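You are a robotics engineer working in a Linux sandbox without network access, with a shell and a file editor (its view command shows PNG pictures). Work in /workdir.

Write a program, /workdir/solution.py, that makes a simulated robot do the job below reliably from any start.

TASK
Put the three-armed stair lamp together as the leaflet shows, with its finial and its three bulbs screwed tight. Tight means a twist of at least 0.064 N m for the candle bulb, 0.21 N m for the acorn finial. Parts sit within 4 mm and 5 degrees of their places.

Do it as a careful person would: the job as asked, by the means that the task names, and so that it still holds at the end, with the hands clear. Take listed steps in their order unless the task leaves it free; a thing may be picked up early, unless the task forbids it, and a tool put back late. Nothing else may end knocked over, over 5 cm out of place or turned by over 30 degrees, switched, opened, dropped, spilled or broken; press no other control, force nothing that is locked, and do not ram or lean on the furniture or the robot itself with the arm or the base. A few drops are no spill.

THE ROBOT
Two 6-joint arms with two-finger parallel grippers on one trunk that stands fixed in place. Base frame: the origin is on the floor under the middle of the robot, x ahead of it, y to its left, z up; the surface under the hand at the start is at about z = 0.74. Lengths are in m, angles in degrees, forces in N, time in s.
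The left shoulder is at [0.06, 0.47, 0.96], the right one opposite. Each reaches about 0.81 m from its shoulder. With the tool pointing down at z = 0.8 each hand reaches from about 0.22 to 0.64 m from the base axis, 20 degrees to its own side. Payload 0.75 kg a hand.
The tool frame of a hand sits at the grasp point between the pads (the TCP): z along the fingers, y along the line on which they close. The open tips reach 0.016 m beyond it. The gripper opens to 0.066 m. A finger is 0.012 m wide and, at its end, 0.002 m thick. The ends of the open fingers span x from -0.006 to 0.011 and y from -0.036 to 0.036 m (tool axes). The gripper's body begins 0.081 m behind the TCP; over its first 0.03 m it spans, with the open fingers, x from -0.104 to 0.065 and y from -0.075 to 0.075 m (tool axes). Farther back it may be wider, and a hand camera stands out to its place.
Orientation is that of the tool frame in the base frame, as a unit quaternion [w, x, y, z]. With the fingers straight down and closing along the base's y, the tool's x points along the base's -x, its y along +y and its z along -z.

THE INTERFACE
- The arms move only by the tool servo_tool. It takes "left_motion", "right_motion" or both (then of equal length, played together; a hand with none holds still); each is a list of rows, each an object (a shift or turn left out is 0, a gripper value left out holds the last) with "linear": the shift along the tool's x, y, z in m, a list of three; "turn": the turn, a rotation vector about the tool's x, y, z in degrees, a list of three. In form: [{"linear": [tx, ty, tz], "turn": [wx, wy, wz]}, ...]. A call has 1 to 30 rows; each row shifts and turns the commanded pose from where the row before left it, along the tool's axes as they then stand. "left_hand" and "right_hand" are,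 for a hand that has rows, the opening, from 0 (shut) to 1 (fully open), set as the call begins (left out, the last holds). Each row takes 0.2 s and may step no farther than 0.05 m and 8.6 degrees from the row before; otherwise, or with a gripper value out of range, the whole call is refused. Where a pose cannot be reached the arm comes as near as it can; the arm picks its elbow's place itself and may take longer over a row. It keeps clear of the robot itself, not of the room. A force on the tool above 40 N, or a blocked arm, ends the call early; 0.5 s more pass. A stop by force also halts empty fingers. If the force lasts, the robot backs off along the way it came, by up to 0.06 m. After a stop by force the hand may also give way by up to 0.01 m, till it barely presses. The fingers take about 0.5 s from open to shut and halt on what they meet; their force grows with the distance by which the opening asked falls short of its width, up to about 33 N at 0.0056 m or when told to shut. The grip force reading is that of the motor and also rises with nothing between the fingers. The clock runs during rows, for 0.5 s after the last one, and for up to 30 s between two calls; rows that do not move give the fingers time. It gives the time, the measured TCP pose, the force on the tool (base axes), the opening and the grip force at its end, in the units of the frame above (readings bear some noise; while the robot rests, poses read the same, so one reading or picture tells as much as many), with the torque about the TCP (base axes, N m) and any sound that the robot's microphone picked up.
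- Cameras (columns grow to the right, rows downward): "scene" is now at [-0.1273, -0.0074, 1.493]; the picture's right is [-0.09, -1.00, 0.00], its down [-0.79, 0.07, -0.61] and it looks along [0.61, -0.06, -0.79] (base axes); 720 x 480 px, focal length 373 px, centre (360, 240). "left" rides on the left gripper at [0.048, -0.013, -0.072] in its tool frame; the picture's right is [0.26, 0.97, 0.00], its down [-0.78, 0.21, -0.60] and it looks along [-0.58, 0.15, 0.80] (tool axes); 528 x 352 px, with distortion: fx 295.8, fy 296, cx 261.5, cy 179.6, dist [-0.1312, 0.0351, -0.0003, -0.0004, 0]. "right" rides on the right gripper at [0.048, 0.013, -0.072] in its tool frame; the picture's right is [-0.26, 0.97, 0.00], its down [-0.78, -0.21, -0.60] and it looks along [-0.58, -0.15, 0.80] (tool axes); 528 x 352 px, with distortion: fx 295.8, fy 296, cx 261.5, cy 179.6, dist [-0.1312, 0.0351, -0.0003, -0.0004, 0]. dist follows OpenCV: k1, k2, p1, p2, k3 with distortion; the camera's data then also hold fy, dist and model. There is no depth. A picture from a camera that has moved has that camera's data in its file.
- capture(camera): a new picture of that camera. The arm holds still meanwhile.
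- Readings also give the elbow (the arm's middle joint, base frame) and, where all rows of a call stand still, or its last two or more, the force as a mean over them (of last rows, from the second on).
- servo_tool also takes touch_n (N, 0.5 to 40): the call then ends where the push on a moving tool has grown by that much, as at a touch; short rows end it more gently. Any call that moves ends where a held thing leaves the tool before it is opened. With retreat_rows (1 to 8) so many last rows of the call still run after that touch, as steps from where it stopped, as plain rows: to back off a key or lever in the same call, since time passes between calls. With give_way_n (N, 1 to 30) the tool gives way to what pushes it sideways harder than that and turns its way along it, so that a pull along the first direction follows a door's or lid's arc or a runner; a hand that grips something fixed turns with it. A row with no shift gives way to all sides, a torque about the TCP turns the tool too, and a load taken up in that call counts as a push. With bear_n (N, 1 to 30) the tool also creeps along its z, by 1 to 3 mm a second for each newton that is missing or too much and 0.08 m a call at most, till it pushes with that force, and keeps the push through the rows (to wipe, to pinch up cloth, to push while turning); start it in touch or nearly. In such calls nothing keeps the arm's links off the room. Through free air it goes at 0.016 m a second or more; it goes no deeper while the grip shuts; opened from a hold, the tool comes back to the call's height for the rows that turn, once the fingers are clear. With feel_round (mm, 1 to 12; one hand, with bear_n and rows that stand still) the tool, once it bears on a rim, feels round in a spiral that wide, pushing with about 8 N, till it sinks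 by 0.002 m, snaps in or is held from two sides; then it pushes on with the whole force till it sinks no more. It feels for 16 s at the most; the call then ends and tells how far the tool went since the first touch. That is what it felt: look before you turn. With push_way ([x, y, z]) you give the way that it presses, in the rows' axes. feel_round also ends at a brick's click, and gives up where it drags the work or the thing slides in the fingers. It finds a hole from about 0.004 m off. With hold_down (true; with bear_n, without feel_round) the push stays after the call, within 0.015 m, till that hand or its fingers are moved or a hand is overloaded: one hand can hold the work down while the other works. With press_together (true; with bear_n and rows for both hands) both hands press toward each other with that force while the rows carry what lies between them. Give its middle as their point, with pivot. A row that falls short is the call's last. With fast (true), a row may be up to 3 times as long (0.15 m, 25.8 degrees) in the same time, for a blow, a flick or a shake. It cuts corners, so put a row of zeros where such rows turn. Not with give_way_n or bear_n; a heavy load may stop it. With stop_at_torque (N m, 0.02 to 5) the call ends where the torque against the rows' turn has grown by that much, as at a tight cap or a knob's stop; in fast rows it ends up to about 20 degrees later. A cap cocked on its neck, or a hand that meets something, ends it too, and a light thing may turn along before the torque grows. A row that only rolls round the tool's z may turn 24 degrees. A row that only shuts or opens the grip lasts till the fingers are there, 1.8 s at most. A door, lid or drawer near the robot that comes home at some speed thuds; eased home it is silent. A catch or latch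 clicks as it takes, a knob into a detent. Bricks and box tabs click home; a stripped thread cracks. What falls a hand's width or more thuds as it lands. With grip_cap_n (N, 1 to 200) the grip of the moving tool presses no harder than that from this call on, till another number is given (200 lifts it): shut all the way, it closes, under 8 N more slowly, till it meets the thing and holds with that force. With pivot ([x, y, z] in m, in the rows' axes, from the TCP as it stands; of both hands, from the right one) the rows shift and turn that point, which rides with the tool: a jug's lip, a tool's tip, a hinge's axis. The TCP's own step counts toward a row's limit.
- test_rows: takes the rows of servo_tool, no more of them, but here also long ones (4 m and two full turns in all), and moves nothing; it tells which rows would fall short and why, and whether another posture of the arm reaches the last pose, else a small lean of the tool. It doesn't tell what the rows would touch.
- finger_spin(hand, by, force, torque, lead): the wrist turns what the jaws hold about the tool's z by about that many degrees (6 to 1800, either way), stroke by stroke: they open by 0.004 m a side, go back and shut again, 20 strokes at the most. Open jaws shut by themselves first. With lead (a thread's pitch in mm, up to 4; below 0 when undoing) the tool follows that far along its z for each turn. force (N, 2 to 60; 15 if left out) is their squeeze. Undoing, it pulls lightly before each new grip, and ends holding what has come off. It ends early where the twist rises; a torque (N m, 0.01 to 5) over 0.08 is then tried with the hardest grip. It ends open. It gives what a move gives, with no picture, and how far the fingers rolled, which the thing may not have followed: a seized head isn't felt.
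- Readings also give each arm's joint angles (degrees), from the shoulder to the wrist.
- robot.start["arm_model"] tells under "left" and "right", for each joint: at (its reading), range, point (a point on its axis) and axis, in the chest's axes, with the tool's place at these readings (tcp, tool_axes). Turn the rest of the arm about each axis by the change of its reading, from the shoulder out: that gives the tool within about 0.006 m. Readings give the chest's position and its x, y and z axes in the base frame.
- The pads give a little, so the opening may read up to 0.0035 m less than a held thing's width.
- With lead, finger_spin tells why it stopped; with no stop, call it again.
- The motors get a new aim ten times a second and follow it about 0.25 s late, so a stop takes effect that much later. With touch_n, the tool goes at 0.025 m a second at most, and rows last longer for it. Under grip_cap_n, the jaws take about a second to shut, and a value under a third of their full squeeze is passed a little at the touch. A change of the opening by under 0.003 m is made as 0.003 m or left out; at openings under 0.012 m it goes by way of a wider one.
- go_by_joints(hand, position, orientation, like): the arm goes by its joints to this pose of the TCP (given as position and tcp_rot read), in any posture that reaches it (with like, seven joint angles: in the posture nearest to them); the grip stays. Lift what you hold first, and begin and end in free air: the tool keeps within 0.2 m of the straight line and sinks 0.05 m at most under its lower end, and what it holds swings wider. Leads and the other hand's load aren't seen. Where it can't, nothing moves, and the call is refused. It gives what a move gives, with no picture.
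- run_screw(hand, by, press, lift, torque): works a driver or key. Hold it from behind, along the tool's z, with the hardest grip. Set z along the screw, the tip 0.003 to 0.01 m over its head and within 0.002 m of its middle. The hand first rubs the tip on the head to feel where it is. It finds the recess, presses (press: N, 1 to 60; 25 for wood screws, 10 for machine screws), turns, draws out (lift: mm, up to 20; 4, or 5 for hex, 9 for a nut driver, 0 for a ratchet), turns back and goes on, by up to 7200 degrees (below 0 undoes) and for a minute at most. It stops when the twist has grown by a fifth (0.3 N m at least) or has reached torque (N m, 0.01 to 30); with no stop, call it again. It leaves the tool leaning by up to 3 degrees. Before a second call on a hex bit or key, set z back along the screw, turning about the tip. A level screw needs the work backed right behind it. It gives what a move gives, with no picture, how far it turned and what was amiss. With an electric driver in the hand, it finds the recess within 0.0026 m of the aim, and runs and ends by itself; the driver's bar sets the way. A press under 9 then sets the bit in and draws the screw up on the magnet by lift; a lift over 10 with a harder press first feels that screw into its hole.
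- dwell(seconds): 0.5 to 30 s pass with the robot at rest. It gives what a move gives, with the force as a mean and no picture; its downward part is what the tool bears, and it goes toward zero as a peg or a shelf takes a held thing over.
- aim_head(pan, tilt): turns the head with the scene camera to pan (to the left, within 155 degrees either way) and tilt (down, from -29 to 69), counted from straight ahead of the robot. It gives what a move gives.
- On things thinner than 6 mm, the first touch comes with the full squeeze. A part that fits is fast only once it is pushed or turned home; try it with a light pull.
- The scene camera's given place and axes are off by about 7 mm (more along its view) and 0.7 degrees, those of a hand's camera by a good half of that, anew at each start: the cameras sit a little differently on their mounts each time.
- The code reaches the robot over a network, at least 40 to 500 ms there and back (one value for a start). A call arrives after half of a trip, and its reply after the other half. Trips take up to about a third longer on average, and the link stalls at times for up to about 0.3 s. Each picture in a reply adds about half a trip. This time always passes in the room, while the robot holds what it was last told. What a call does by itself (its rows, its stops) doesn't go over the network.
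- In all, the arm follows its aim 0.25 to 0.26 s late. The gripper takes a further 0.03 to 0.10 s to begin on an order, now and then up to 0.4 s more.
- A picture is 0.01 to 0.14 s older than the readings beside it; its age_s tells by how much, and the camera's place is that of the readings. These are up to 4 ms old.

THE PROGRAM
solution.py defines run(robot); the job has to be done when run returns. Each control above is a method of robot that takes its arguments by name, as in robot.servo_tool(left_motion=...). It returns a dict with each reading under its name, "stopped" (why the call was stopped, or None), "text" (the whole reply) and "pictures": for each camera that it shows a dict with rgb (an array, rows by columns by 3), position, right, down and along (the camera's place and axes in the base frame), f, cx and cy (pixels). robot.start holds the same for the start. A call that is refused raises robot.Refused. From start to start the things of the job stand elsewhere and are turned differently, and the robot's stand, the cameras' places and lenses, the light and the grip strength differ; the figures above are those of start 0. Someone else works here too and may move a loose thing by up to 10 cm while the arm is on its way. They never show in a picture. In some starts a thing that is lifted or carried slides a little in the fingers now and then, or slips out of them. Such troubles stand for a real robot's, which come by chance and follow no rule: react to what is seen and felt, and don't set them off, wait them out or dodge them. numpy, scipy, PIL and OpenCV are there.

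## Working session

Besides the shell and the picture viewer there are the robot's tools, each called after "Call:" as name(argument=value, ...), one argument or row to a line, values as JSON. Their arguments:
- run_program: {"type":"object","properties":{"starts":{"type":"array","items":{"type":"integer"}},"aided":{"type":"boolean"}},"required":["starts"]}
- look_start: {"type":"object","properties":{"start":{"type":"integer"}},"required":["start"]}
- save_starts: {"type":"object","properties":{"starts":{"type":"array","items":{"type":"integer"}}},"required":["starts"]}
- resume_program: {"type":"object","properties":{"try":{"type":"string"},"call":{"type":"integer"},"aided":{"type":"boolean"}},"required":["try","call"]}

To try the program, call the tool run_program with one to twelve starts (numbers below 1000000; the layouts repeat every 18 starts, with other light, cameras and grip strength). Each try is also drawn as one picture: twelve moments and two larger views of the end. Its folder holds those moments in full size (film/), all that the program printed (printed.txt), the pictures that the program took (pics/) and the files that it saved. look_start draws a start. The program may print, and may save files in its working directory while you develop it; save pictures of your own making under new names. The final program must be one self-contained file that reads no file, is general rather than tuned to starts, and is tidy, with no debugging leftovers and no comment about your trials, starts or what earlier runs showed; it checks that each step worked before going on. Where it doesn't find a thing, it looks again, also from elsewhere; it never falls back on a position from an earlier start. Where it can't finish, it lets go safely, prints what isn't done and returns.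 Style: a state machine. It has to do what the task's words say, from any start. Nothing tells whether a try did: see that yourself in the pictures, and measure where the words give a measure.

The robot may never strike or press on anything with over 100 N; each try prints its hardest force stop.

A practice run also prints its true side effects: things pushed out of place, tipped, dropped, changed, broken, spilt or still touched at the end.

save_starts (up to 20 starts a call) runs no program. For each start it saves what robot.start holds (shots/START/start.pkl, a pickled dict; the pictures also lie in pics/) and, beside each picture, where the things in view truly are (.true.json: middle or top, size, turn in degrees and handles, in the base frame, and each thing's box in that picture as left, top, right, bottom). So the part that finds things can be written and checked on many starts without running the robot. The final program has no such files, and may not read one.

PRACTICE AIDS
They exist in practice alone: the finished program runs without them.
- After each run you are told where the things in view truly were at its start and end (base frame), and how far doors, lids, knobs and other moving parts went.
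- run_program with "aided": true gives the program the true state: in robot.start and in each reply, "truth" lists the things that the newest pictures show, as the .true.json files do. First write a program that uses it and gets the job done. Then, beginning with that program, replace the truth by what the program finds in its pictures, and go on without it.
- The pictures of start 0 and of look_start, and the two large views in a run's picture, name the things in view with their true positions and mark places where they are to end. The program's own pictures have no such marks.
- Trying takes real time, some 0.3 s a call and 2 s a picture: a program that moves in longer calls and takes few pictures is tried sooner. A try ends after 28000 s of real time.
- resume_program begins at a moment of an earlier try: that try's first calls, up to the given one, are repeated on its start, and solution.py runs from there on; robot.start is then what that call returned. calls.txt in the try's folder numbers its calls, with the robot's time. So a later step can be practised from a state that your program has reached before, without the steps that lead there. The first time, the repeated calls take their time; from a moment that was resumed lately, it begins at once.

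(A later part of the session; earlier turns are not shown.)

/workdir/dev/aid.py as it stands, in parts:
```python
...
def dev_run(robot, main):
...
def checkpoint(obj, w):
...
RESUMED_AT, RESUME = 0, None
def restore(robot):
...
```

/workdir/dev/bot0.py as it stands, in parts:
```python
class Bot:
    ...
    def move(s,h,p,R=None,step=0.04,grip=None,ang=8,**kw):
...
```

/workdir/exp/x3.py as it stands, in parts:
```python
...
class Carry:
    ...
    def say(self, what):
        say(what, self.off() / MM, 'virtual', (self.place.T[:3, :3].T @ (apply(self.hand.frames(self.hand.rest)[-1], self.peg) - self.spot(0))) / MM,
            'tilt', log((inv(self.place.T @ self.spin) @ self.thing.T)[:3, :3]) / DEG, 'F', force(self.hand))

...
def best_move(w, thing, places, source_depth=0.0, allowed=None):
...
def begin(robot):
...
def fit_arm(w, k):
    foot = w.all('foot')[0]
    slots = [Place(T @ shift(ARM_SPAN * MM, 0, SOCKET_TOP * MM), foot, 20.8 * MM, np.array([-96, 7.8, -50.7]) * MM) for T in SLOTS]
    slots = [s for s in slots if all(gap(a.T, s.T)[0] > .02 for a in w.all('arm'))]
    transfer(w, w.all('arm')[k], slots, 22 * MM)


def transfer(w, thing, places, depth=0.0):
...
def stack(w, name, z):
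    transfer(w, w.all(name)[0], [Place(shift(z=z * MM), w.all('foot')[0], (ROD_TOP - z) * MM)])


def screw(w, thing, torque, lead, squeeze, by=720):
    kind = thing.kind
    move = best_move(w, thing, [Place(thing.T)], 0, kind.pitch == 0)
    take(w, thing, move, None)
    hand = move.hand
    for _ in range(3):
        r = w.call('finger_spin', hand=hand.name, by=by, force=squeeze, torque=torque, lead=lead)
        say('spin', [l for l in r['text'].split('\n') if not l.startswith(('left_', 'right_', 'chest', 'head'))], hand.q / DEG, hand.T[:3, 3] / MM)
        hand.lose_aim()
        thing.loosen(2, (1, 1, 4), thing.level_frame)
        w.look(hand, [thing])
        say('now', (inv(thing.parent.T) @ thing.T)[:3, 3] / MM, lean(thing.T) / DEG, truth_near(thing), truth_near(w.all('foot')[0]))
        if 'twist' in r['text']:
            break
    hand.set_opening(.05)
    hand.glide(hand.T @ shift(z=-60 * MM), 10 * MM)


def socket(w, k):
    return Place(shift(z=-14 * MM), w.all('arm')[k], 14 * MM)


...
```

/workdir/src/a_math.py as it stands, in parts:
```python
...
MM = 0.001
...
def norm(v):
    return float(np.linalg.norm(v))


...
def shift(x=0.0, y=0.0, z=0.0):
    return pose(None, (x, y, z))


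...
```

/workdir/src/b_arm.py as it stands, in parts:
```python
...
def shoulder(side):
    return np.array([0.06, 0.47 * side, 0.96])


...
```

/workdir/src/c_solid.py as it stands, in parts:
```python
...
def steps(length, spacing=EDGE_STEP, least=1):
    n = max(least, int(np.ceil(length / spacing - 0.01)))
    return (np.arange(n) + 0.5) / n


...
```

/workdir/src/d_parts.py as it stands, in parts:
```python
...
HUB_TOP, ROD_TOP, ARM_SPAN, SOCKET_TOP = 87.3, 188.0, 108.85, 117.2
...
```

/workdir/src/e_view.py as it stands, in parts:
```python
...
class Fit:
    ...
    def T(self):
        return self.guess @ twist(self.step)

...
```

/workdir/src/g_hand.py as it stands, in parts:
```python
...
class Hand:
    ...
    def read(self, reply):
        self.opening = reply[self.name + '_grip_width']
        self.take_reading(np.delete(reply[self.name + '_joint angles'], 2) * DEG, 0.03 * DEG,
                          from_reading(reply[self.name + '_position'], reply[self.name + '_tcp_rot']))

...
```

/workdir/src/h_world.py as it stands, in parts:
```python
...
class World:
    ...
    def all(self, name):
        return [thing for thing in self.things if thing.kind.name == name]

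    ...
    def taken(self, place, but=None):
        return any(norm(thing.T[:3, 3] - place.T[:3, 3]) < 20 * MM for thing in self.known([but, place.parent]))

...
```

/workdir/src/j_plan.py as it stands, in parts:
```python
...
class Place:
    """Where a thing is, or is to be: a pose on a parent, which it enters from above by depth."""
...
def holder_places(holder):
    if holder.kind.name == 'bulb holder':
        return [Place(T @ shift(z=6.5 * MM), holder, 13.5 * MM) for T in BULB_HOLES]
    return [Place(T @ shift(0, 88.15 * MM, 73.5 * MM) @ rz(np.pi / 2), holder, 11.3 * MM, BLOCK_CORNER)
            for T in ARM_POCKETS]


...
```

```bash
cd /workdir && cat build.sh dev/aid.py dev/rec.py dev/resume.sh dev/mock.py dev/lg.py dev/ov.py dev/det0.py; cat tmp/lay.py
```

```text
#!/bin/bash
# build.sh [main.py]: development build; without argument the final program
cd /workdir
if [ -n "$1" ]; then cat src/*.py dev/rec.py dev/aid.py "$@" > solution.py; else cat src/*.py > solution.py; fi
python3 -m py_compile solution.py && rm -rf __pycache__


# ---- development aids
NAMES = {'lamp foot': 'foot', 'lamp arm': 'arm', 'fluted shade': 'shade', 'hub cover': 'cover', 'turned column': 'column',
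         'candle bulb': 'bulb', 'acorn finial': 'finial', 'bulb holder': 'bulb holder', 'arm holder': 'arm holder',
         'leaflet': 'leaflet'}
NOTES = []


def say(*words):
    NOTES.append(('say', len(REC.calls), ' '.join(str(np.round(w, 2)) if isinstance(w, (float, np.ndarray)) else str(w) for w in words)))


def _note(self, view, thing, fit):
    if fit is not None:
        J = thing.against(view.camera)
        c = adjoint(inv(thing.level_frame) @ thing.T)
        NOTES.append(('fit', len(REC.calls), self.things.index(thing), thing.kind.name, fit.support, fit.edges, c @ fit.step,
                      np.sqrt(np.diag(c @ J @ self.belief.P @ J.T @ c.T)), inv(view.T) @ fit.T))


_look = World.look


def _look_noted(self, hand=None, first=()):
    view = _look(self, hand, first)
    NOTES.append(('look', len(REC.calls), hand.name if hand else 'scene', view.T.copy(),
                  [(i, t.kind.name, t.T.copy(), view.outcome.get(t, '-')) for i, t in enumerate(self.things) if t.known],
                  [(h.T.copy(), h.opening, h.offset.value.copy()) for h in self.hands]))
    return view


World.note, World.look = _note, _look_noted


def from_truth(world):
    view = world.picture()
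    world.mask_robot(view)
    for t in REC.calls[-1][2]['truth'] + [x for x in REC.start.get('truth', []) if x['name'] == 'leaflet']:
        name = NAMES.get(t['name'])
        thing = next((x for x in world.all(name) if not x.known), None)
        if thing is None:
            continue
        c, yaw, kind = np.array(t['centre']), t['yaw'] * DEG, thing.kind
        if name == 'leaflet':
            options = [shift(c[0], c[1], TABLE_Z) @ rz(yaw + np.pi / 2) @ kind.rests[0]]
        elif name == 'foot':
            options = [shift(c[0], c[1], TABLE_Z) @ rz(yaw + np.pi / 2) @ kind.rests[0]]
        elif name == 'arm':
            options = [shift(*c) @ rz(yaw) @ pose(r[:3, :3]) @ shift(*-kind.shape.centre) for r in kind.rests
                       if abs(lean(r) / DEG - t['tilt']) < 20]
        elif name in ('bulb', 'finial'):
            options = [shift(c[0], c[1], TABLE_Z) @ rz(yaw + k * np.pi / 12) @ kind.rests[0] for k in range(24)]
        else:
            options = [shift(c[0], c[1], TABLE_Z) @ rz(yaw) @ kind.rests[0]]
        scores = []
        for T in options:
            thing.put(T)
            fit = best_fit(view, kind.shape, T, thing.covariance((.1, .1, 3), (5, 5, 1), thing.level_frame), [], kind.is_round, world.rng) if len(options) > 1 else None
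            scores.append(fit.support * min(fit.edges, 30) if fit else 0)
        thing.put(options[np.argmax(scores)])
        thing.loosen((4, 4, 5) if name == 'arm' else (0.1, 0.1, 15 if name in ('bulb', 'finial') else 1), (3, 3, 1.5 if name == 'arm' else .1), thing.level_frame)
        thing.known = True
    leaflet = world.all('leaflet')[0]
    if not leaflet.known:
        say('no leaflet')


def dev_run(robot, main):
    global REC
    import traceback
    np.set_printoptions(precision=2, suppress=True, linewidth=200)
    REC = Recorder(robot)
    try:
        main(REC)
    except Exception:
        say(traceback.format_exc())
        print(traceback.format_exc()[-700:])
    finally:
        REC.save(notes=NOTES)


def _fake_module():
    import sys, types
    m = types.ModuleType(__name__); m.__dict__.update(globals()); sys.modules[__name__] = m


def checkpoint(obj, w):
    import pickle, io
    _fake_module()
    names = {id(w.robot): ('robot', ''), id(w.open_fingers): ('fingers', '')}
    for k, kind in w.kinds.items():
        names[id(kind)], names[id(kind.shape)] = ('kind', k), ('shape', k)
    class P(pickle.Pickler):
        def persistent_id(self, o): return names.get(id(o))
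    with open(f'ckpt_{len(REC.calls) + RESUMED_AT}.pkl', 'wb') as f:
        P(f).dump(obj)


RESUMED_AT, RESUME = 0, None


def restore(robot):
    import pickle, io, base64, zlib
    _fake_module()
    kinds, fingers = catalogue(), Shape(finger_solids())
    class U(pickle.Unpickler):
        def persistent_load(self, k):
            return robot if k[0] == 'robot' else fingers if k[0] == 'fingers' else kinds[k[1]] if k[0] == 'kind' else kinds[k[1]].shape
        def find_class(self, module, name):
            return globals()[name] if name in globals() and not module.startswith(('numpy', 'builtins')) else super().find_class(module, name)
    return U(io.BytesIO(zlib.decompress(base64.b64decode(RESUME)))).load()


def truth_near(thing):
    t = next((c[2]['truth'] for c in REC.calls[::-1] if c[0] == 'capture' and 'truth' in c[2]), [])
    return [(x['centre'], x['yaw'], x['tilt'], x['foot_top_z']) for x in t if NAMES.get(x['name']) == thing.kind.name and norm(x['centre'] - thing.middle) < .04]


def force(hand):
    return next(np.array(c[2][hand.name + '_contact_force']) for c in REC.calls[::-1] if c[0] != 'capture')


# ---- development recorder
import pickle as _pickle


class Recorder:
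    def __init__(self, robot):
        self._robot, self.start, self.Refused, self.calls = robot, robot.start, robot.Refused, []

    def __getattr__(self, name):
        def call(**kw):
            try:
                reply = getattr(self._robot, name)(**kw)
            except self.Refused as error:
                self.calls.append((name, kw, str(error)))
                raise
            kept = dict(reply)
            if kept.get('pictures'):
                kept['pictures'] = {c: {**p, 'rgb': None} for c, p in kept['pictures'].items()}
            self.calls.append((name, kw, kept))
            return reply
        return call

    def save(self, **more):
        _pickle.dump(dict(start=self.start, calls=self.calls, **more), open('log.pkl', 'wb'))
#!/bin/bash
# resume.sh RUN CALL : append that checkpoint to the dev solution.py
python3 - "$1" "$2" <<'P'
import sys,glob,base64,zlib
d=glob.glob(f'/workdir/runs/*{sys.argv[1]}')[-1]
b=base64.b64encode(zlib.compress(open(f'{d}/ckpt_{sys.argv[2]}.pkl','rb').read())).decode()
open('/workdir/solution.py','a').write(f'\nRESUMED_AT, RESUME = {sys.argv[2]}, "{b}"\n')
P
# kinematic stand-in: replays no pictures, only checks that the code runs
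import pickle,sys,time,json
exec(open('/workdir/solution.py').read())
class Mock:
    class Refused(Exception): pass
    def __init__(s,n):
        s.start=pickle.load(open(f'/workdir/shots/{n}/start.pkl','rb')); s.last={k:v for k,v in s.start.items() if k!='pictures'}
        t=json.load(open(f'/workdir/shots/{n}/pics/000_scene.true.json')); s.truth=t['things'] if isinstance(t,dict) else t
        s.q={h:np.delete(s.start[h+'_joint angles'],2)*DEG for h in('left','right')}; s.side=dict(left=1,right=-1)
        s.aim={h:s.q[h]-SAG for h in s.q}; s.mount={h:inv(links(s.side[h],s.q[h])[-1])@from_picture(s.start['pictures'][h]) for h in s.q}
    def set(s,h,aim): s.aim[h]=aim; s.q[h]=np.clip(s.q[h],aim+SAG-FRICTION,aim+SAG+FRICTION)
    def reply(s):
        for h,q in s.q.items():
            T=links(s.side[h],q)[-1]; s.last.update({h+'_position':T[:3,3].round(4),h+'_tcp_rot':np.roll(Rotation.from_matrix(T[:3,:3]).as_quat(),1).round(3),h+'_joint angles':np.insert(q/DEG,2,0).round(1)})
        return dict(s.last)
    def go_by_joints(s,hand,position,orientation,like): s.set(hand,np.delete(like,2)*DEG); return s.reply()
    def aim_head(s,**k): return s.reply()
    def dwell(s,**k): return s.reply()
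    def finger_spin(s,**k): return dict(s.reply(),text="twist")
    def servo_tool(s,**k):
        for h in s.q:
            if h+'_hand' in k: s.last[h+'_grip_width']=k[h+'_hand']*.066 or s.width
            for r in k.get(h+'_motion',[]):
                if norm(r['linear'])>.05 or norm(r.get('turn',0))>8.6: raise s.Refused('row too long')
                T=links(s.side[h],s.aim[h])[-1]@pose(exp(np.array(r.get('turn',[0,0,0]))*DEG),r['linear']); Q=postures(s.side[h],T); s.set(h,Q[np.argmin(np.abs(Q-s.aim[h]).sum(1))])
        return s.reply()
    width=.025
    def capture(s,camera):
        p=dict(s.start['pictures'][camera])
        if camera!='scene':
            T=links(s.side[camera],s.q[camera])[-1]@s.mount[camera]; p.update(position=T[:3,3],right=T[:3,0],down=T[:3,1],along=T[:3,2],rgb=np.zeros_like(p['rgb'])+np.uint8([137,150,124]))
        return dict(pictures={camera:p},truth=s.truth)
if __name__=='__main__':
    import os; os.chdir('/workdir/tmp'); t=time.time()
    if len(sys.argv)>2: import cProfile,pstats; cProfile.run('run(Mock(int(sys.argv[1])))','p.prof'); pstats.Stats('p.prof').sort_stats('cumtime').print_stats(25)
    else: run(Mock(int(sys.argv[1])))
    for n in NOTES:
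        if n[0]=='say': print(n[1],n[2])
    print(time.time()-t)
# lg.py RUN [from [to]] [-f] [-c]: prints notes ; -f fits too ; -c calls too
import sys,pickle,glob,numpy as np
np.set_printoptions(precision=2,suppress=True,linewidth=220)
a=[x for x in sys.argv[1:] if not x.startswith('-')]
d=glob.glob(f'/workdir/runs/*{a[0]}')[-1]; L=pickle.load(open(d+'/log.pkl','rb'))
lo=int(a[1]) if len(a)>1 else 0; hi=int(a[2]) if len(a)>2 else 10**6
out=[]
S=np.array([np.pi/180]*3+[1e-3]*3)
for n in L['notes']:
    if not lo<=n[1]<=hi: continue
    if n[0]=='say': out.append((n[1],1,f'{n[1]} {n[2]}'))
    elif n[0]=='fit' and '-f' in sys.argv: out.append((n[1],1,f'{n[1]}   fit {n[3]}#{n[2]} s{n[4]:.2f} n{n[5]} {np.round(n[6]/S,1)} sig {np.round(n[7]/S,1)}'))
if '-c' in sys.argv:
    for i,(name,kw,r) in enumerate(L['calls']):
        if not lo<=i+1<=hi: continue
        if isinstance(r,str): s='REFUSED '+r
        elif name=='capture': s=kw['camera']
        else:
            h=kw.get('hand') or ('left' if 'left_motion' in kw else 'right')
            rows=kw.get(h+'_motion',[])
            s=f"{h} rows{len(rows)} {({k:v for k,v in kw.items() if 'motion' not in k and k not in('hand','position','orientation','like')})} t{r['time']:.0f} p{np.array(r[h+'_position'])*1e3} F{np.array(r[h+'_contact_force'])} M{np.array(r[h+'_moment'])} w{r[h+'_grip_width']*1e3:.1f} g{r[h+'_finger_force']:.0f} {r['stopped'] or ''}"
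            if name not in('servo_tool','go_by_joints','dwell','aim_head') or 'sound' in r['text'] or '-t' in sys.argv: s+=' | '+r['text'].split('\n')[0][:400]
        out.append((i+1,0,f'{i+1} > {name} {s}'))
for o in sorted(out,key=lambda o:o[:2]): print(o[2])
# ov.py RUN calls(list expr) [cols] [scale] [-n no overlay]: pictures with believed edges -> tmp/a.png
import sys,pickle,glob,os
sys.path.insert(0,'/workdir/dev'); from mont import mont
for f in sorted(glob.glob('/workdir/src/[a-e]_*.py')): exec(open(f).read())
a=[x for x in sys.argv[1:] if not x.startswith('-')]
d=glob.glob(f'/workdir/runs/*{a[0]}')[-1]; L=pickle.load(open(d+'/log.pkl','rb'))
want=eval(a[1]); cols=int(a[2]) if len(a)>2 else 2; sc=float(a[3]) if len(a)>3 else 1
kinds=catalogue(); looks={n[1]:n for n in L['notes'] if n[0]=='look'}
ims=[];labs=[]
files=dict(zip([i+1 for i,c in enumerate(L['calls']) if c[0]=='capture'],[f for f in sorted(glob.glob(d+'/pics/*.png'),key=lambda f:int(os.path.basename(f).split('_')[0])) if not os.path.basename(f).startswith('000')]))
for c in want:
    if c>len(L['calls']) or L['calls'][c-1][0]!='capture': continue
    cam=L['calls'][c-1][1]['camera']; p=dict(L['calls'][c-1][2]['pictures'][cam])
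    p['rgb']=cv2.imread(files[c])[:,:,::-1]
    im=cv2.resize(np.ascontiguousarray(p['rgb']),None,fx=sc,fy=sc,interpolation=cv2.INTER_CUBIC if sc>1 else cv2.INTER_AREA)
    if c in looks and '-n' not in sys.argv:
        n=looks[c]; v=View(p,n[3],np.array([137.,150,124]))
        for i,name,T,o in n[4]:
            ct=Contour(v,kinds[name].shape,T,[(kinds[m].shape,U) for j,m,U,_ in n[4] if j!=i and norm(U[:3,3]-T[:3,3])<.25],spacing=4)
            col={True:(0,255,0),False:(255,0,0),None:(255,0,255),'-':(0,128,255)}[o]
            for x,y in ct.found: im[min(int((y+.5)*sc),im.shape[0]-1),min(int((x+.5)*sc),im.shape[1]-1)]=col
    if cam!='scene': im=im[::-1,::-1]
    crop=[x for x in sys.argv if x.startswith('-x')]
    if crop: x0,y0,x1,y1=[int(float(t)*sc) for t in crop[0][2:].split(',')]; im=im[y0:y1,x0:x1]
    ims.append(im); labs.append(f'{c} {cam}')
mont(ims,cols,'/workdir/tmp/a.png',1,labs); print(labs)
# detector on saved starts (arms in the way)
import sys,glob,pickle,json,time
sys.path.insert(0,'/workdir/dev'); from mont import mont
for f in sorted(glob.glob('/workdir/src/*.py'))+['/workdir/dev/aid.py']: exec(open(f).read())
World.note=lambda *a:None
_k=catalogue(); catalogue=lambda:_k
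class R:
    class Refused(Exception): pass
    def __init__(s,n): s.start=pickle.load(open(f'/workdir/shots/{n}/start.pkl','rb'))
    def capture(s,camera): return dict(pictures={camera:s.start['pictures'][camera]})
def draw(w,v,sc=2):
    im=cv2.resize(v.rgb,None,fx=sc,fy=sc,interpolation=cv2.INTER_CUBIC)
    for t in w.known():
        for x,y in Contour(v,t.shape,t.T,w.in_front_of(v,t,t.T),1.5).found: im[min(int((y+.5)*sc),im.shape[0]-1),min(int((x+.5)*sc),im.shape[1]-1)]=(255,0,255)
    return im
if __name__=='__main__':
  ims=[]
  for n in map(int,sys.argv[1:]):
    r=R(n); w=World(r); t0=time.time(); v=w.picture(); w.mask_robot(v); w.find_table(v); s=Search(w,v,[])
    tr=json.load(open(f'/workdir/shots/{n}/pics/000_scene.true.json')); tr=tr['things'] if isinstance(tr,dict) else tr
    out=[]
    for t in w.things:
        q,fit=s.best(t)
        if q>.4: s.adopt(t,fit)
        d=min([norm((np.array(x['centre'])-t.middle)[:2]) for x in tr if NAMES.get(x['name'])==t.kind.name],default=9) if t.known else 9
        out.append(f"{t.kind.name[:4]} {q:.2f}/{d*1e3:.0f}")
    print(n,' '.join(out),f'{time.time()-t0:.0f}s'); ims.append(draw(w,v)[300:760,180:1340])
  mont(ims,2,'/workdir/tmp/a.png',0.85)
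import json,sys
for n in map(int,sys.argv[1:]):
    t=json.load(open(f'shots/{n}/pics/000_scene.true.json')); t=t['things'] if isinstance(t,dict) else t
    print(n,'; '.join(f"{x['name'].split()[-1] if 'holder' not in x['name'] else x['name']}({x['centre'][0]*100:.0f},{x['centre'][1]*100:.0f}{'' if x['tilt']<10 else ',t%d'%x['tilt']})" for x in t))
```

```bash
cd /workdir && python3 tmp/lay.py $(seq 0 17); ls runs/012_start18 runs/012_start18/pics; python3 dev/lg.py 012_start18; cat dev/mont.py
```

```text
0 foot(49,5); arm(45,46); shade(61,-27); arm(49,29); shade(71,-38); arm(61,32); shade(45,-44); cover(33,24); column(29,38); bulb(35,3,t86); bulb(33,-12,t86); bulb(33,-27,t86); finial(32,-21,t90); bulb holder(44,-25); arm holder(49,29); leaflet(70,3)
1 foot(42,1); arm(49,49); shade(32,-25); arm(61,32); shade(42,-48); arm(34,34); shade(65,-29); cover(33,21); column(38,46); bulb(34,-35,t86); bulb(51,-18,t86); bulb(32,-13,t86); finial(54,5,t90); bulb holder(44,-25); arm holder(46,30); leaflet(70,3)
2 foot(50,7); arm(50,44); shade(32,-11); arm(51,30); shade(52,-21); arm(32,21); shade(58,-11); cover(34,41); column(36,51); bulb(36,-3,t86); bulb(30,-24,t86); bulb(30,8,t86); finial(58,-31,t90); bulb holder(44,-15); arm holder(49,28); leaflet(69,16)
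3 foot(48,-6); arm(53,47); shade(59,-44); arm(50,31); shade(32,-21); arm(50,23); shade(47,-44); cover(39,11); column(36,35); bulb(33,-8,t86); bulb(61,-32,t86); bulb(33,-36,t86); finial(62,-24,t90); bulb holder(44,-25); arm holder(49,31)
4 foot(50,12); arm(53,59); shade(53,-3); arm(52,43); shade(33,-23); arm(39,54); shade(60,-13); cover(33,31); column(43,26); bulb(37,-1,t86); bulb(36,-10,t86); bulb(46,-32,t86); finial(53,-17,t90); bulb holder(44,-15); arm holder(47,42)
5 foot(51,11); arm(34,50); shade(55,-23); arm(49,50); shade(34,-34); arm(36,28); shade(66,-25); cover(32,15); column(39,37); bulb(35,-24,t86); bulb(41,-2,t86); bulb(55,-36,t86); finial(32,-10,t90); bulb holder(44,-20); arm holder(49,35); leaflet(70,11)
6 foot(49,-0); arm(42,46,t57); shade(58,-20); arm(58,42); shade(34,-21); arm(51,22); shade(48,-45); cover(36,25); column(31,39); bulb(32,-36,t86); bulb(53,-32,t86); bulb(33,-4,t86); finial(33,10,t90); arm holder(51,30); bulb holder(44,-25); leaflet(69,13)
7 foot(52,15); arm(63,54); shade(57,-5); arm(41,30); shade(56,-31); arm(47,57); shade(40,-15); cover(38,15); column(40,42); bulb(41,-7,t86); bulb(43,2,t86); bulb(36,2,t86); finial(49,2,t90); bulb holder(49,-15); arm holder(54,40)
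8 foot(44,14); arm(54,52,t67); shade(30,-30); arm(46,43); shade(43,-36); arm(45,35); shade(58,-21); cover(29,31); column(31,50); bulb(48,-21,t86); bulb(41,-28,t86); bulb(27,5,t86); finial(31,-17,t90); bulb holder(39,-15); leaflet(65,13); arm holder(45,43)
9 foot(50,7); arm(44,50); shade(53,-13); arm(47,34); shade(42,-42); arm(45,26); shade(69,-34); cover(33,2); column(61,38); bulb(63,-23,t86); bulb(38,-9,t86); bulb(52,-33,t86); finial(31,-21,t90); bulb holder(44,-25); arm holder(46,34)
10 foot(51,0); arm(61,45); shade(64,-41); arm(55,28); shade(60,-16); arm(38,46); shade(72,-27); cover(40,16); column(59,14); bulb(48,-38,t86); bulb(60,-32,t86); bulb(41,-25,t86); finial(39,3,t90); bulb holder(49,-25); arm holder(51,34)
11 foot(41,9); arm(50,47,t47); shade(36,-8); arm(51,32); shade(55,-22); arm(50,24); shade(35,-42); cover(35,27); column(29,9); bulb(48,-2,t86); bulb(46,-7,t86); bulb(74,-26,t86); finial(36,-20,t90); bulb holder(44,-25); arm holder(50,32)
12 foot(41,8); arm(43,54); shade(26,-12); arm(44,37); shade(58,-22); arm(54,48); shade(29,-27); cover(29,35); column(28,25); bulb(51,-36,t86); bulb(26,-0,t86); bulb(49,-23,t86); finial(35,-36,t90); bulb holder(39,-20); leaflet(64,8); arm holder(43,37)
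13 foot(49,11); arm(56,50); shade(34,3); arm(35,28); shade(33,-26); arm(52,28); shade(56,-6); cover(31,14); column(35,42); bulb(46,-4,t86); bulb(34,-7,t86); bulb(34,-16,t86); finial(46,-39,t90); bulb holder(44,-20); arm holder(50,39); leaflet(70,8)
14 foot(48,-0); arm(52,42); shade(52,-15); arm(51,29); shade(52,-31); arm(52,20,t64); shade(35,-18); cover(35,25); column(33,43); bulb(72,-29,t86); bulb(32,6,t86); bulb(33,-33,t86); finial(58,-23,t90); arm holder(51,29); bulb holder(44,-25); leaflet(70,2)
15 foot(45,7); arm(32,45); shade(31,-9); arm(45,34); shade(27,-31); arm(45,17,t90); shade(62,-35); cover(27,20); column(46,57); bulb(45,-5,t86); bulb(58,-20,t86); bulb(41,-37,t86); finial(38,-5,t90); arm holder(44,34); leaflet(65,8); bulb holder(39,-20)
16 foot(47,2); arm(49,46); shade(35,-12); arm(53,26); shade(58,-27); arm(36,44); shade(38,-40); cover(34,26); column(30,10); bulb(65,-39,t86); bulb(55,-16,t86); bulb(31,-28,t86); finial(33,0,t90); bulb holder(44,-25); arm holder(49,30)
17 foot(38,-10); arm(49,42); shade(51,-13); arm(49,4); shade(71,-31); arm(48,19); shade(56,-33); cover(33,7); column(33,16); bulb(33,-30,t86); bulb(60,-43,t86); bulb(37,-41,t86); finial(32,-21,t90); bulb holder(44,-30); arm holder(48,27); leaflet(68,2)
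runs/012_start18:
calls.txt
film
film.png
log.pkl
pics
printed.txt
solution.py

runs/012_start18/pics:
000_left.json
000_left.png
000_right.json
000_right.png
000_scene.json
000_scene.png
005_scene.json
005_scene.png
008_left.json
008_left.png
009_left.json
009_left.png
012_left.json
012_left.png
015_left.json
015_left.png
018_left.json
018_left.png
020_left.json
020_left.png
024_left.json
024_left.png
030_right.json
030_right.png
031_right.json
031_right.png
033_right.json
033_right.png
037_right.json
037_right.png
040_right.json
040_right.png
044_right.json
044_right.png
046_right.json
046_right.png
048_right.json
048_right.png
4 no leaflet
8 view arm 7 5.19
10 view column 14 5.25
13 view arm 9 5.81
15 view arm 8 5.24
17 view cover 10 5.27
20 view foot 3 6.59
26 view shade 6 5.19
28 view shade 5 6.55
31 view bulb 13 5.34
34 view shade 4 5.86
37 view finial 15 5.32
39 view bulb 12 5.13
41 view bulb 11 5.59
import sys,pickle,cv2,numpy as np
def mont(ims,cols,path,scale=1,labels=None):
    ims=[i.copy() for i in ims]
    if scale!=1: ims=[cv2.resize(i,None,fx=scale,fy=scale,interpolation=cv2.INTER_CUBIC if scale>1 else cv2.INTER_AREA) for i in ims]
    H=max(i.shape[0] for i in ims); W=max(i.shape[1] for i in ims)
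    rows=(len(ims)+cols-1)//cols
    out=np.zeros((rows*H,cols*W,3),np.uint8)
    for k,i in enumerate(ims):
        if i.ndim==2: i=np.dstack([i]*3)
        if labels is not None: i=np.ascontiguousarray(i); cv2.putText(i,str(labels[k]),(3,14),0,0.5,(255,255,0),1)
        out[k//cols*H:k//cols*H+i.shape[0],k%cols*W:k%cols*W+i.shape[1]]=i
    cv2.imwrite(path,out[:,:,::-1])
if __name__=='__main__':
    L=pickle.load(open(sys.argv[1],'rb')); idx=eval(sys.argv[2]); cols=int(sys.argv[3]); sc=float(sys.argv[4]) if len(sys.argv)>4 else 1
    mont([L[i]['pic']['rgb'] if L[i]['cam']=='scene' else L[i]['pic']['rgb'][::-1,::-1] for i in idx],cols,'tmp/a.png',sc,[f"{i} {L[i]['tag']}" for i in idx])
```

View /workdir/start0/pics/000_scene.png

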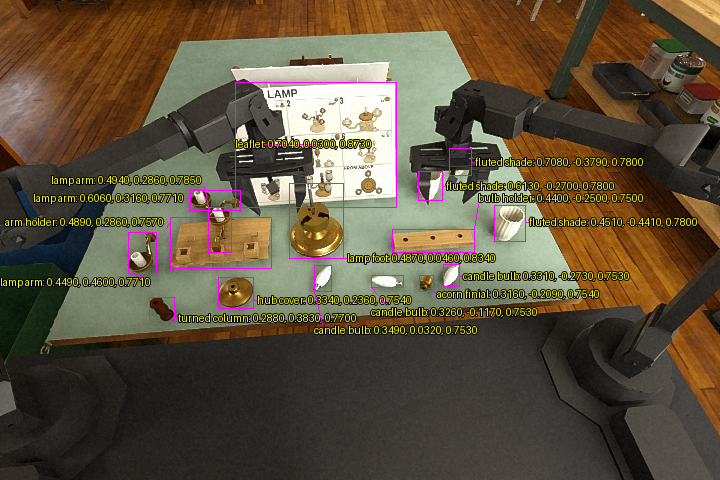

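```bash
cd /workdir && python3 - <<'P'
s=open('exp/x3.py').read()
i=s.index('def socket(w, k):')
s=s[:i]+'''def sockets(w):
    out = []
    for arm in w.all('arm'):
        p = Place(shift(z=-14 * MM), arm, 14 * MM)
        if arm.parent is not None and not any(b.parent is arm for b in w.all('bulb')):
            p.cost = 100 * min(norm((p.T[:3, 3] - shoulder(s))[:2]) for s in (1, -1))
            out.append(p)
    best = min(out, key=lambda p: p.cost)
    say('socket reach', best.cost)
    best.cost = 0
    return [best]


def run_steps(robot, steps):
    w = restore(robot) if RESUME else begin(robot)
    for step in steps[w.done:]:
        try:
            step(w)
        except (Trouble, AssertionError) as e:
            say('FAILED', w.done, e)
            if any(h.load for h in w.hands):
                raise
        w.done += 1
        checkpoint(w, w)


def holder(w, k):
    places = [p for p in holder_places(w.all('bulb holder')[0]) if not w.taken(p)]
    transfer(w, w.all('bulb')[k], places)


def bulb(w, k):
    b = w.all('bulb')[k]
    transfer(w, b, sockets(w), b.depth)


def shade(w, k):
    arm = w.all('bulb')[k].parent
    assert arm in w.all('arm'), 'no bulb'
    transfer(w, w.all('shade')[k], [Place(shift(z=-29 * MM), arm, 89 * MM)])


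def main(robot):
    run_steps(robot, [*[lambda w, k=k: fit_arm(w, k) for k in range(3)],
                      lambda w: stack(w, 'cover', HUB_TOP), lambda w: stack(w, 'column', HUB_TOP + 28),
                      lambda w: stack(w, 'finial', HUB_TOP + 88), lambda w: screw(w, w.all('finial')[0], .27, 1.25, 30),
                      lambda w: holder(w, 0), lambda w: bulb(w, 0), lambda w: screw(w, w.all('bulb')[0], .085, 2.8, 15),
                      lambda w: bulb(w, 1), lambda w: screw(w, w.all('bulb')[1], .085, 2.8, 15),
                      lambda w: shade(w, 0)])


def run(robot):
    dev_run(robot, main)
'''
open('exp/x3.py','w').write(s)
P
./build.sh exp/x3.py && for n in 12 8; do timeout 500 python3 dev/mock.py $n | grep -E "^[0-9]+ (take|put|FAIL|socket|Trace)|Error|^[0-9.]+$" | cut -c1-150; done
```

```text
ValueError: cannot convert float NaN to integer
21 take arm left pitch 0.0 yaw 180.0 cost 0.04 [ -7.88  18.66 120.01  -2.04  42.65  32.81]
31 put arm yaw 180.0 [ 37.63  28.23  90.05  -0.    61.72 -57.1 ]
53 take arm left pitch 0.0 yaw 195.0 cost 0.42 [  14.35   28.77   98.68   -0.2    55.14 -155.42]
63 put arm yaw 195.0 [59.54 36.47 75.43 -0.01 68.1  99.81]
87 take arm left pitch -22.5 yaw 150.0 cost 1.2 [-5.82 45.47 73.46 21.08 74.7  50.77]
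99 put arm yaw 150.0 [ 42.76  49.5   54.27  10.    55.65 153.87]
121 take cover left pitch -15.0 yaw 75.0 cost 0.56 [ 28.34  19.52 129.68  -0.22  45.8   -0.48]
134 put cover yaw 210.0 [41.77 38.9  71.3  16.02 68.69 91.34]
161 take column left pitch 7.5 yaw 240.0 cost 0.07 [ 42.45  13.18 133.42  10.56  28.18 -50.64]
174 put column yaw 105.0 [47.54 32.12 73.15  0.31 67.23 -2.3 ]
199 take finial right pitch 45.0 yaw 0.0 cost 2.21 [ -7.72  29.84 134.28  71.71  48.03  21.56]
213 put finial yaw 210.0 [57.88 35.22 72.19 -3.99 27.67  5.39]
233 take finial left pitch 0.0 yaw 255.0 cost 0.44 [47.63 36.76 58.04  0.03 85.33 -1.82]
246 take bulb right pitch 45.0 yaw 0.0 cost 2.08 [-2.01 51.87 76.77 37.08 76.11 45.88]
259 put bulb yaw 345.0 [ 44.02  50.25  75.65 -21.35  94.41 155.36]
279 socket reach 45.91
279 take bulb right pitch 0.0 yaw 135.0 cost 0.0 [ 32.95  26.   109.7   -0.17  44.8    3.21]
292 put bulb yaw 135.0 [44.88 35.73 90.54 -0.   53.74 -0.01]
309 take bulb left pitch 37.5 yaw 30.0 cost 1.32 [62.   60.06 51.95 -2.17 30.54  3.3 ]
325 put bulb yaw 135.0 [  23.95   36.47   76.21   31.93   86.6  -122.97]
343 take bulb left pitch 0.0 yaw 135.0 cost 0.0 [38.48 26.17 86.29 -1.52 68.45  4.68]
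355 socket reach 50.45
355 FAILED 10 no move
355 take bulb left pitch -135.0 yaw 0.0 cost inf [67.14   nan   nan   nan   nan   nan]
356 Traceback (most recent call last):
ValueError: cannot convert float NaN to integer
43.9554967880249
ValueError: cannot convert float NaN to integer
21 take arm left pitch -30.0 yaw 210.0 cost 2.03 [-22.22  59.84  60.21  46.21  83.73 153.95]
33 put arm yaw 210.0 [35.54 40.67 73.42 -2.74 95.79 -4.99]
55 take arm left pitch 0.0 yaw 165.0 cost 0.43 [  5.01  30.05  96.25   1.2   56.11 163.91]
67 put arm yaw 165.0 [53.8  38.71 71.33  0.   69.95 87.82]
90 take arm left pitch -22.5 yaw 210.0 cost 1.23 [  22.66   23.43  111.49  -27.18   33.02 -111.92]
103 put arm yaw 210.0 [  43.01   49.47   54.28  -21.58   66.78 -111.03]
125 take cover left pitch 0.0 yaw 15.0 cost 0.46 [ 35.18  14.5  136.82   0.01  28.69  -1.83]
139 put cover yaw 210.0 [41.62 35.75 75.55 -0.   68.69  0.64]
166 take column left pitch 0.0 yaw 195.0 cost 0.0 [ -7.32   7.46 142.57   0.01  29.97   1.68]
180 put column yaw 210.0 [41.62 32.79 71.63  0.   75.57  0.64]
205 take finial right pitch 52.5 yaw 0.0 cost 1.89 [48.22 52.31 73.68  4.94 91.23  6.57]
219 put finial yaw 300.0 [ 60.91  46.04  56.46 -21.01  27.15  26.17]
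239 take finial left pitch 0.0 yaw 270.0 cost 0.0 [41.63 31.25 67.55 -0.03 81.16  0.22]
252 take bulb right pitch 67.5 yaw 0.0 cost 3.61 [33.27 57.55 55.86 -2.42 84.93 -7.02]
266 put bulb yaw 225.0 [  27.35   61.25   67.98   61.78   88.5  -132.37]
286 socket reach 41.25
286 take bulb left pitch 22.5 yaw 165.0 cost 0.59 [59.74 58.47 49.63 -0.27 49.38 -0.26]
302 put bulb yaw 210.0 [ 33.3    6.66 118.86   3.72  33.46 -10.52]
321 take bulb left pitch 0.0 yaw 165.0 cost 0.0 [34.81 18.41 98.87 -1.04 63.98 -6.13]
332 socket reach 51.58
332 FAILED 10 no move
332 take bulb left pitch -135.0 yaw 0.0 cost inf [57.74   nan   nan   nan   nan   nan]
333 Traceback (most recent call last):
ValueError: cannot convert float NaN to integer
42.405067920684814
```

```bash
cd /workdir && python3 - <<'P'
s=open('exp/x3.py').read()
s=s.replace("lambda w: bulb(w, 1), lambda w: screw(w, w.all('bulb')[1], .085, 2.8, 15),\n                      lambda w: shade(w, 0)])",
"lambda w: bulb(w, 1), lambda w: screw(w, w.all('bulb')[1], .085, 2.8, 15),\n lambda w: bulb(w, 2), lambda w: screw(w, w.all('bulb')[2], .085, 2.8, 15),\n                      lambda w: shade(w, 0)])")
s=s.replace("    move = best_move(w, thing, [Place(thing.T)], 0, kind.pitch == 0)\n","    move = best_move(w, thing, [Place(thing.T)], 0, kind.pitch == 0)\n    assert thing.parent is not None and np.isfinite(move.cost), 'cannot screw'\n")
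open('exp/x3.py','w').write(s)
P
./build.sh exp/x3.py
```

```text
(no output)
```

Call:
run_program(
  starts=[30,26,29],
  aided=true,
)

```text
start 30: the program ran to its end; ended at 196 s after 128 calls; force stops 0; side effects: lamp arm1 is still touched; picture: runs/013_start30/film.png
truly, at the start (base frame, m): lamp foot middle [0.413, 0.08, 0.834], turned 115.0 degrees; lamp arm middle [0.428, 0.544, 0.771], turned -140.0 degrees; fluted shade middle [0.259, -0.119, 0.78], turned -97.0 degrees; lamp arm middle [0.437, 0.368, 0.785], turned -6.0 degrees; fluted shade middle [0.583, -0.216, 0.78], turned -152.0 degrees; lamp arm middle [0.538, 0.481, 0.771], turned -85.0 degrees; fluted shade middle [0.288, -0.267, 0.78], turned 153.0 degrees; hub cover middle [0.286, 0.348, 0.754], turned -104.0 degrees; turned column middle [0.278, 0.246, 0.77], turned 36.0 degrees; candle bulb middle [0.51, -0.362, 0.753], turned -180.0 degrees; candle bulb middle [0.264, -0.004, 0.753], turned 108.0 degrees; candle bulb middle [0.487, -0.231, 0.753], turned 167.0 degrees; acorn finial middle [0.352, -0.362, 0.754], turned -91.0 degrees; leaflet middle [0.641, 0.078, 0.873], turned -92.0 degrees; bulb holder middle [0.39, -0.2, 0.75], turned -90.0 degrees; arm holder middle [0.431, 0.369, 0.757], turned -96.0 degrees
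truly, at the end (base frame, m): lamp foot middle [0.413, 0.081, 0.834], turned 116.0 degrees; lamp arm middle [0.419, 0.154, 0.823], turned 86.0 degrees; fluted shade middle [0.259, -0.119, 0.78], turned -97.0 degrees; lamp arm middle [0.347, 0.048, 0.864], turned -153.0 degrees; fluted shade middle [0.583, -0.216, 0.78], turned -152.0 degrees; fluted shade middle [0.288, -0.267, 0.78], turned 153.0 degrees; hub cover middle [0.286, 0.348, 0.754], turned -104.0 degrees; turned column middle [0.278, 0.246, 0.77], turned 36.0 degrees; candle bulb middle [0.51, -0.362, 0.753], turned -180.0 degrees; candle bulb middle [0.264, -0.004, 0.753], turned 108.0 degrees; candle bulb middle [0.487, -0.231, 0.753], turned 167.0 degrees; acorn finial middle [0.352, -0.362, 0.754], turned -91.0 degrees; bulb holder middle [0.39, -0.2, 0.75], turned -90.0 degrees; leaflet middle [0.641, 0.078, 0.873], turned -92.0 degrees; arm holder middle [0.43, 0.369, 0.757], turned -96.0 degrees
    ^^^^^^^^^^^^^^^^^^^^^^^^^^^^^^^^^^^^^^^^^^^^^^^^^^^^^^^^^^^^^^^^^^^^^^^^^^
                         lambda w: shade(w, 0)])
                         ^^^^^^^^^^^^^^^^^^^^^^^
  File "solution.py", line 2177, in run_steps
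    step(w)
    ~~~~^^^
  File "solution.py", line 2203, in <lambda>
    run_steps(robot, [*[lambda w, k=k: fit_arm(w, k) for k in range(3)],
                                       ~~~~~~~^^^^^^
  File "solution.py", line 2121, in fit_arm
    transfer(w, w.all('arm')[k], slots, 22 * MM)
    ~~~~~~~~^^^^^^^^^^^^^^^^^^^^^^^^^^^^^^^^^^^^
  File "solution.py", line 2130, in transfer
    assert put(w, thing, move), 'not in'
           ~~~^^^^^^^^^^^^^^^^
AssertionError: not in

start 26: the program ran to its end; ended at 112 s after 87 calls; force stops 0; side effects: lamp arm0 is still touched; picture: runs/013_start26/film.png
truly, at the start (base frame, m): lamp foot middle [0.435, 0.135, 0.834], turned 19.0 degrees; lamp arm middle [0.537, 0.522, 0.763], turned -33.0 degrees; fluted shade middle [0.301, -0.3, 0.78], turned 53.0 degrees; lamp arm middle [0.457, 0.431, 0.785], turned -6.0 degrees; fluted shade middle [0.43, -0.363, 0.78], turned -46.0 degrees; lamp arm middle [0.449, 0.352, 0.785], turned -6.0 degrees; fluted shade middle [0.585, -0.209, 0.78], turned -167.0 degrees; hub cover middle [0.286, 0.31, 0.754], turned -52.0 degrees; turned column middle [0.306, 0.501, 0.77], turned 174.0 degrees; candle bulb middle [0.478, -0.206, 0.753], turned 137.0 degrees; candle bulb middle [0.411, -0.28, 0.753], turned -77.0 degrees; candle bulb middle [0.27, 0.052, 0.753], turned 135.0 degrees; acorn finial middle [0.308, -0.166, 0.754], turned 39.0 degrees; bulb holder middle [0.39, -0.15, 0.75], turned -90.0 degrees
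truly, at the end (base frame, m): lamp foot middle [0.435, 0.135, 0.834], turned 19.0 degrees; lamp arm middle [0.409, 0.203, 0.87], turned 110.0 degrees; fluted shade middle [0.301, -0.3, 0.78], turned 53.0 degrees; lamp arm middle [0.457, 0.431, 0.785], turned -6.0 degrees; fluted shade middle [0.43, -0.363, 0.78], turned -46.0 degrees; lamp arm middle [0.449, 0.352, 0.785], turned -6.0 degrees; fluted shade middle [0.585, -0.209, 0.78], turned -167.0 degrees; hub cover middle [0.286, 0.31, 0.754], turned -52.0 degrees; turned column middle [0.306, 0.501, 0.77], turned 174.0 degrees; candle bulb middle [0.478, -0.206, 0.753], turned 137.0 degrees; candle bulb middle [0.411, -0.28, 0.753], turned -77.0 degrees; candle bulb middle [0.27, 0.052, 0.753], turned 135.0 degrees; acorn finial middle [0.308, -0.166, 0.754], turned 39.0 degrees; arm holder middle [0.451, 0.432, 0.757], turned -96.0 degrees; leaflet middle [0.654, 0.13, 0.873], turned -90.0 degrees; bulb holder middle [0.39, -0.15, 0.75], turned -90.0 degrees
    ^^^^^^^^^^^^^^^^^^^^^^^^^^^^^^^^^^^^^^^^^^^^^^^^^^^^^^^^^^^^^^^^^^^^^^^^^^
                         lambda w: shade(w, 0)])
                         ^^^^^^^^^^^^^^^^^^^^^^^
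  File "solution.py", line 2177, in run_steps
    step(w)
    ~~~~^^^
  File "solution.py", line 2203, in <lambda>
    run_steps(robot, [*[lambda w, k=k: fit_arm(w, k) for k in range(3)],
                                       ~~~~~~~^^^^^^
  File "solution.py", line 2121, in fit_arm
    transfer(w, w.all('arm')[k], slots, 22 * MM)
    ~~~~~~~~^^^^^^^^^^^^^^^^^^^^^^^^^^^^^^^^^^^^
  File "solution.py", line 2130, in transfer
    assert put(w, thing, move), 'not in'
           ~~~^^^^^^^^^^^^^^^^
AssertionError: not in

start 29: the program ran to its end; ended at 39 s after 29 calls; force stops 0; side effects: none; picture: runs/013_start29/film.png
truly, at the start (base frame, m): lamp foot middle [0.413, 0.089, 0.834], turned 88.0 degrees; lamp arm middle [0.495, 0.467, 0.763], turned -72.0 degrees; fluted shade middle [0.358, -0.08, 0.78], turned 3.0 degrees; lamp arm middle [0.507, 0.318, 0.785], turned -1.0 degrees; fluted shade middle [0.554, -0.215, 0.78], turned 153.0 degrees; lamp arm middle [0.505, 0.238, 0.785], turned -1.0 degrees; fluted shade middle [0.348, -0.42, 0.78], turned 53.0 degrees; hub cover middle [0.353, 0.274, 0.754], turned -93.0 degrees; turned column middle [0.294, 0.093, 0.77], turned -70.0 degrees; candle bulb middle [0.484, -0.02, 0.753], turned -102.0 degrees; candle bulb middle [0.457, -0.069, 0.753], turned 138.0 degrees; candle bulb middle [0.735, -0.26, 0.753], turned 132.0 degrees; acorn finial middle [0.355, -0.202, 0.754], turned 28.0 degrees; arm holder middle [0.501, 0.318, 0.757], turned -91.0 degrees; leaflet middle [0.688, 0.058, 0.873], turned -90.0 degrees; bulb holder middle [0.44, -0.25, 0.75], turned -90.0 degrees
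truly, at the end (base frame, m): lamp foot middle [0.413, 0.089, 0.834], turned 88.0 degrees; lamp arm middle [0.456, 0.451, 0.764], turned -32.0 degrees; fluted shade middle [0.358, -0.08, 0.78], turned 3.0 degrees; lamp arm middle [0.507, 0.318, 0.785], turned -1.0 degrees; fluted shade middle [0.554, -0.215, 0.78], turned 153.0 degrees; lamp arm middle [0.505, 0.238, 0.785], turned -1.0 degrees; fluted shade middle [0.348, -0.42, 0.78], turned 53.0 degrees; hub cover middle [0.353, 0.274, 0.754], turned -93.0 degrees; turned column middle [0.294, 0.093, 0.77], turned -70.0 degrees; candle bulb middle [0.484, -0.02, 0.753], turned -102.0 degrees; candle bulb middle [0.457, -0.069, 0.753], turned 138.0 degrees; candle bulb middle [0.735, -0.26, 0.753], turned 132.0 degrees; acorn finial middle [0.355, -0.202, 0.754], turned 28.0 degrees; arm holder middle [0.501, 0.318, 0.757], turned -91.0 degrees; bulb holder middle [0.44, -0.25, 0.75], turned -90.0 degrees; leaflet middle [0.688, 0.058, 0.873], turned -90.0 degrees
 File "solution.py", line 1185, in glide
    self.follow([blend(start, goal, (k + 1) / count) @ inv(shift(*point)) for k in range(count)], free)
    ~~~~~~~~~~~^^^^^^^^^^^^^^^^^^^^^^^^^^^^^^^^^^^^^^^^^^^^^^^^^^^^^^^^^^^^^^^^^^^^^^^^^^^^^^^^^^^^^^^^
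  File "solution.py", line 1176, in follow
    self.send([self.row_to(self.lead(q)) for q in path[1:]] + [STILL])
    ~~~~~~~~~^^^^^^^^^^^^^^^^^^^^^^^^^^^^^^^^^^^^^^^^^^^^^^^^^^^^^^^^^
  File "solution.py", line 1166, in send
    raise Trouble(f'the {self.name} hand was stopped: {reply["stopped"]}')
<run_path>.Trouble: the left hand was stopped: stopped in row 7 (left hand): the held thing left the tool; the commanded pose is now the measured one
```

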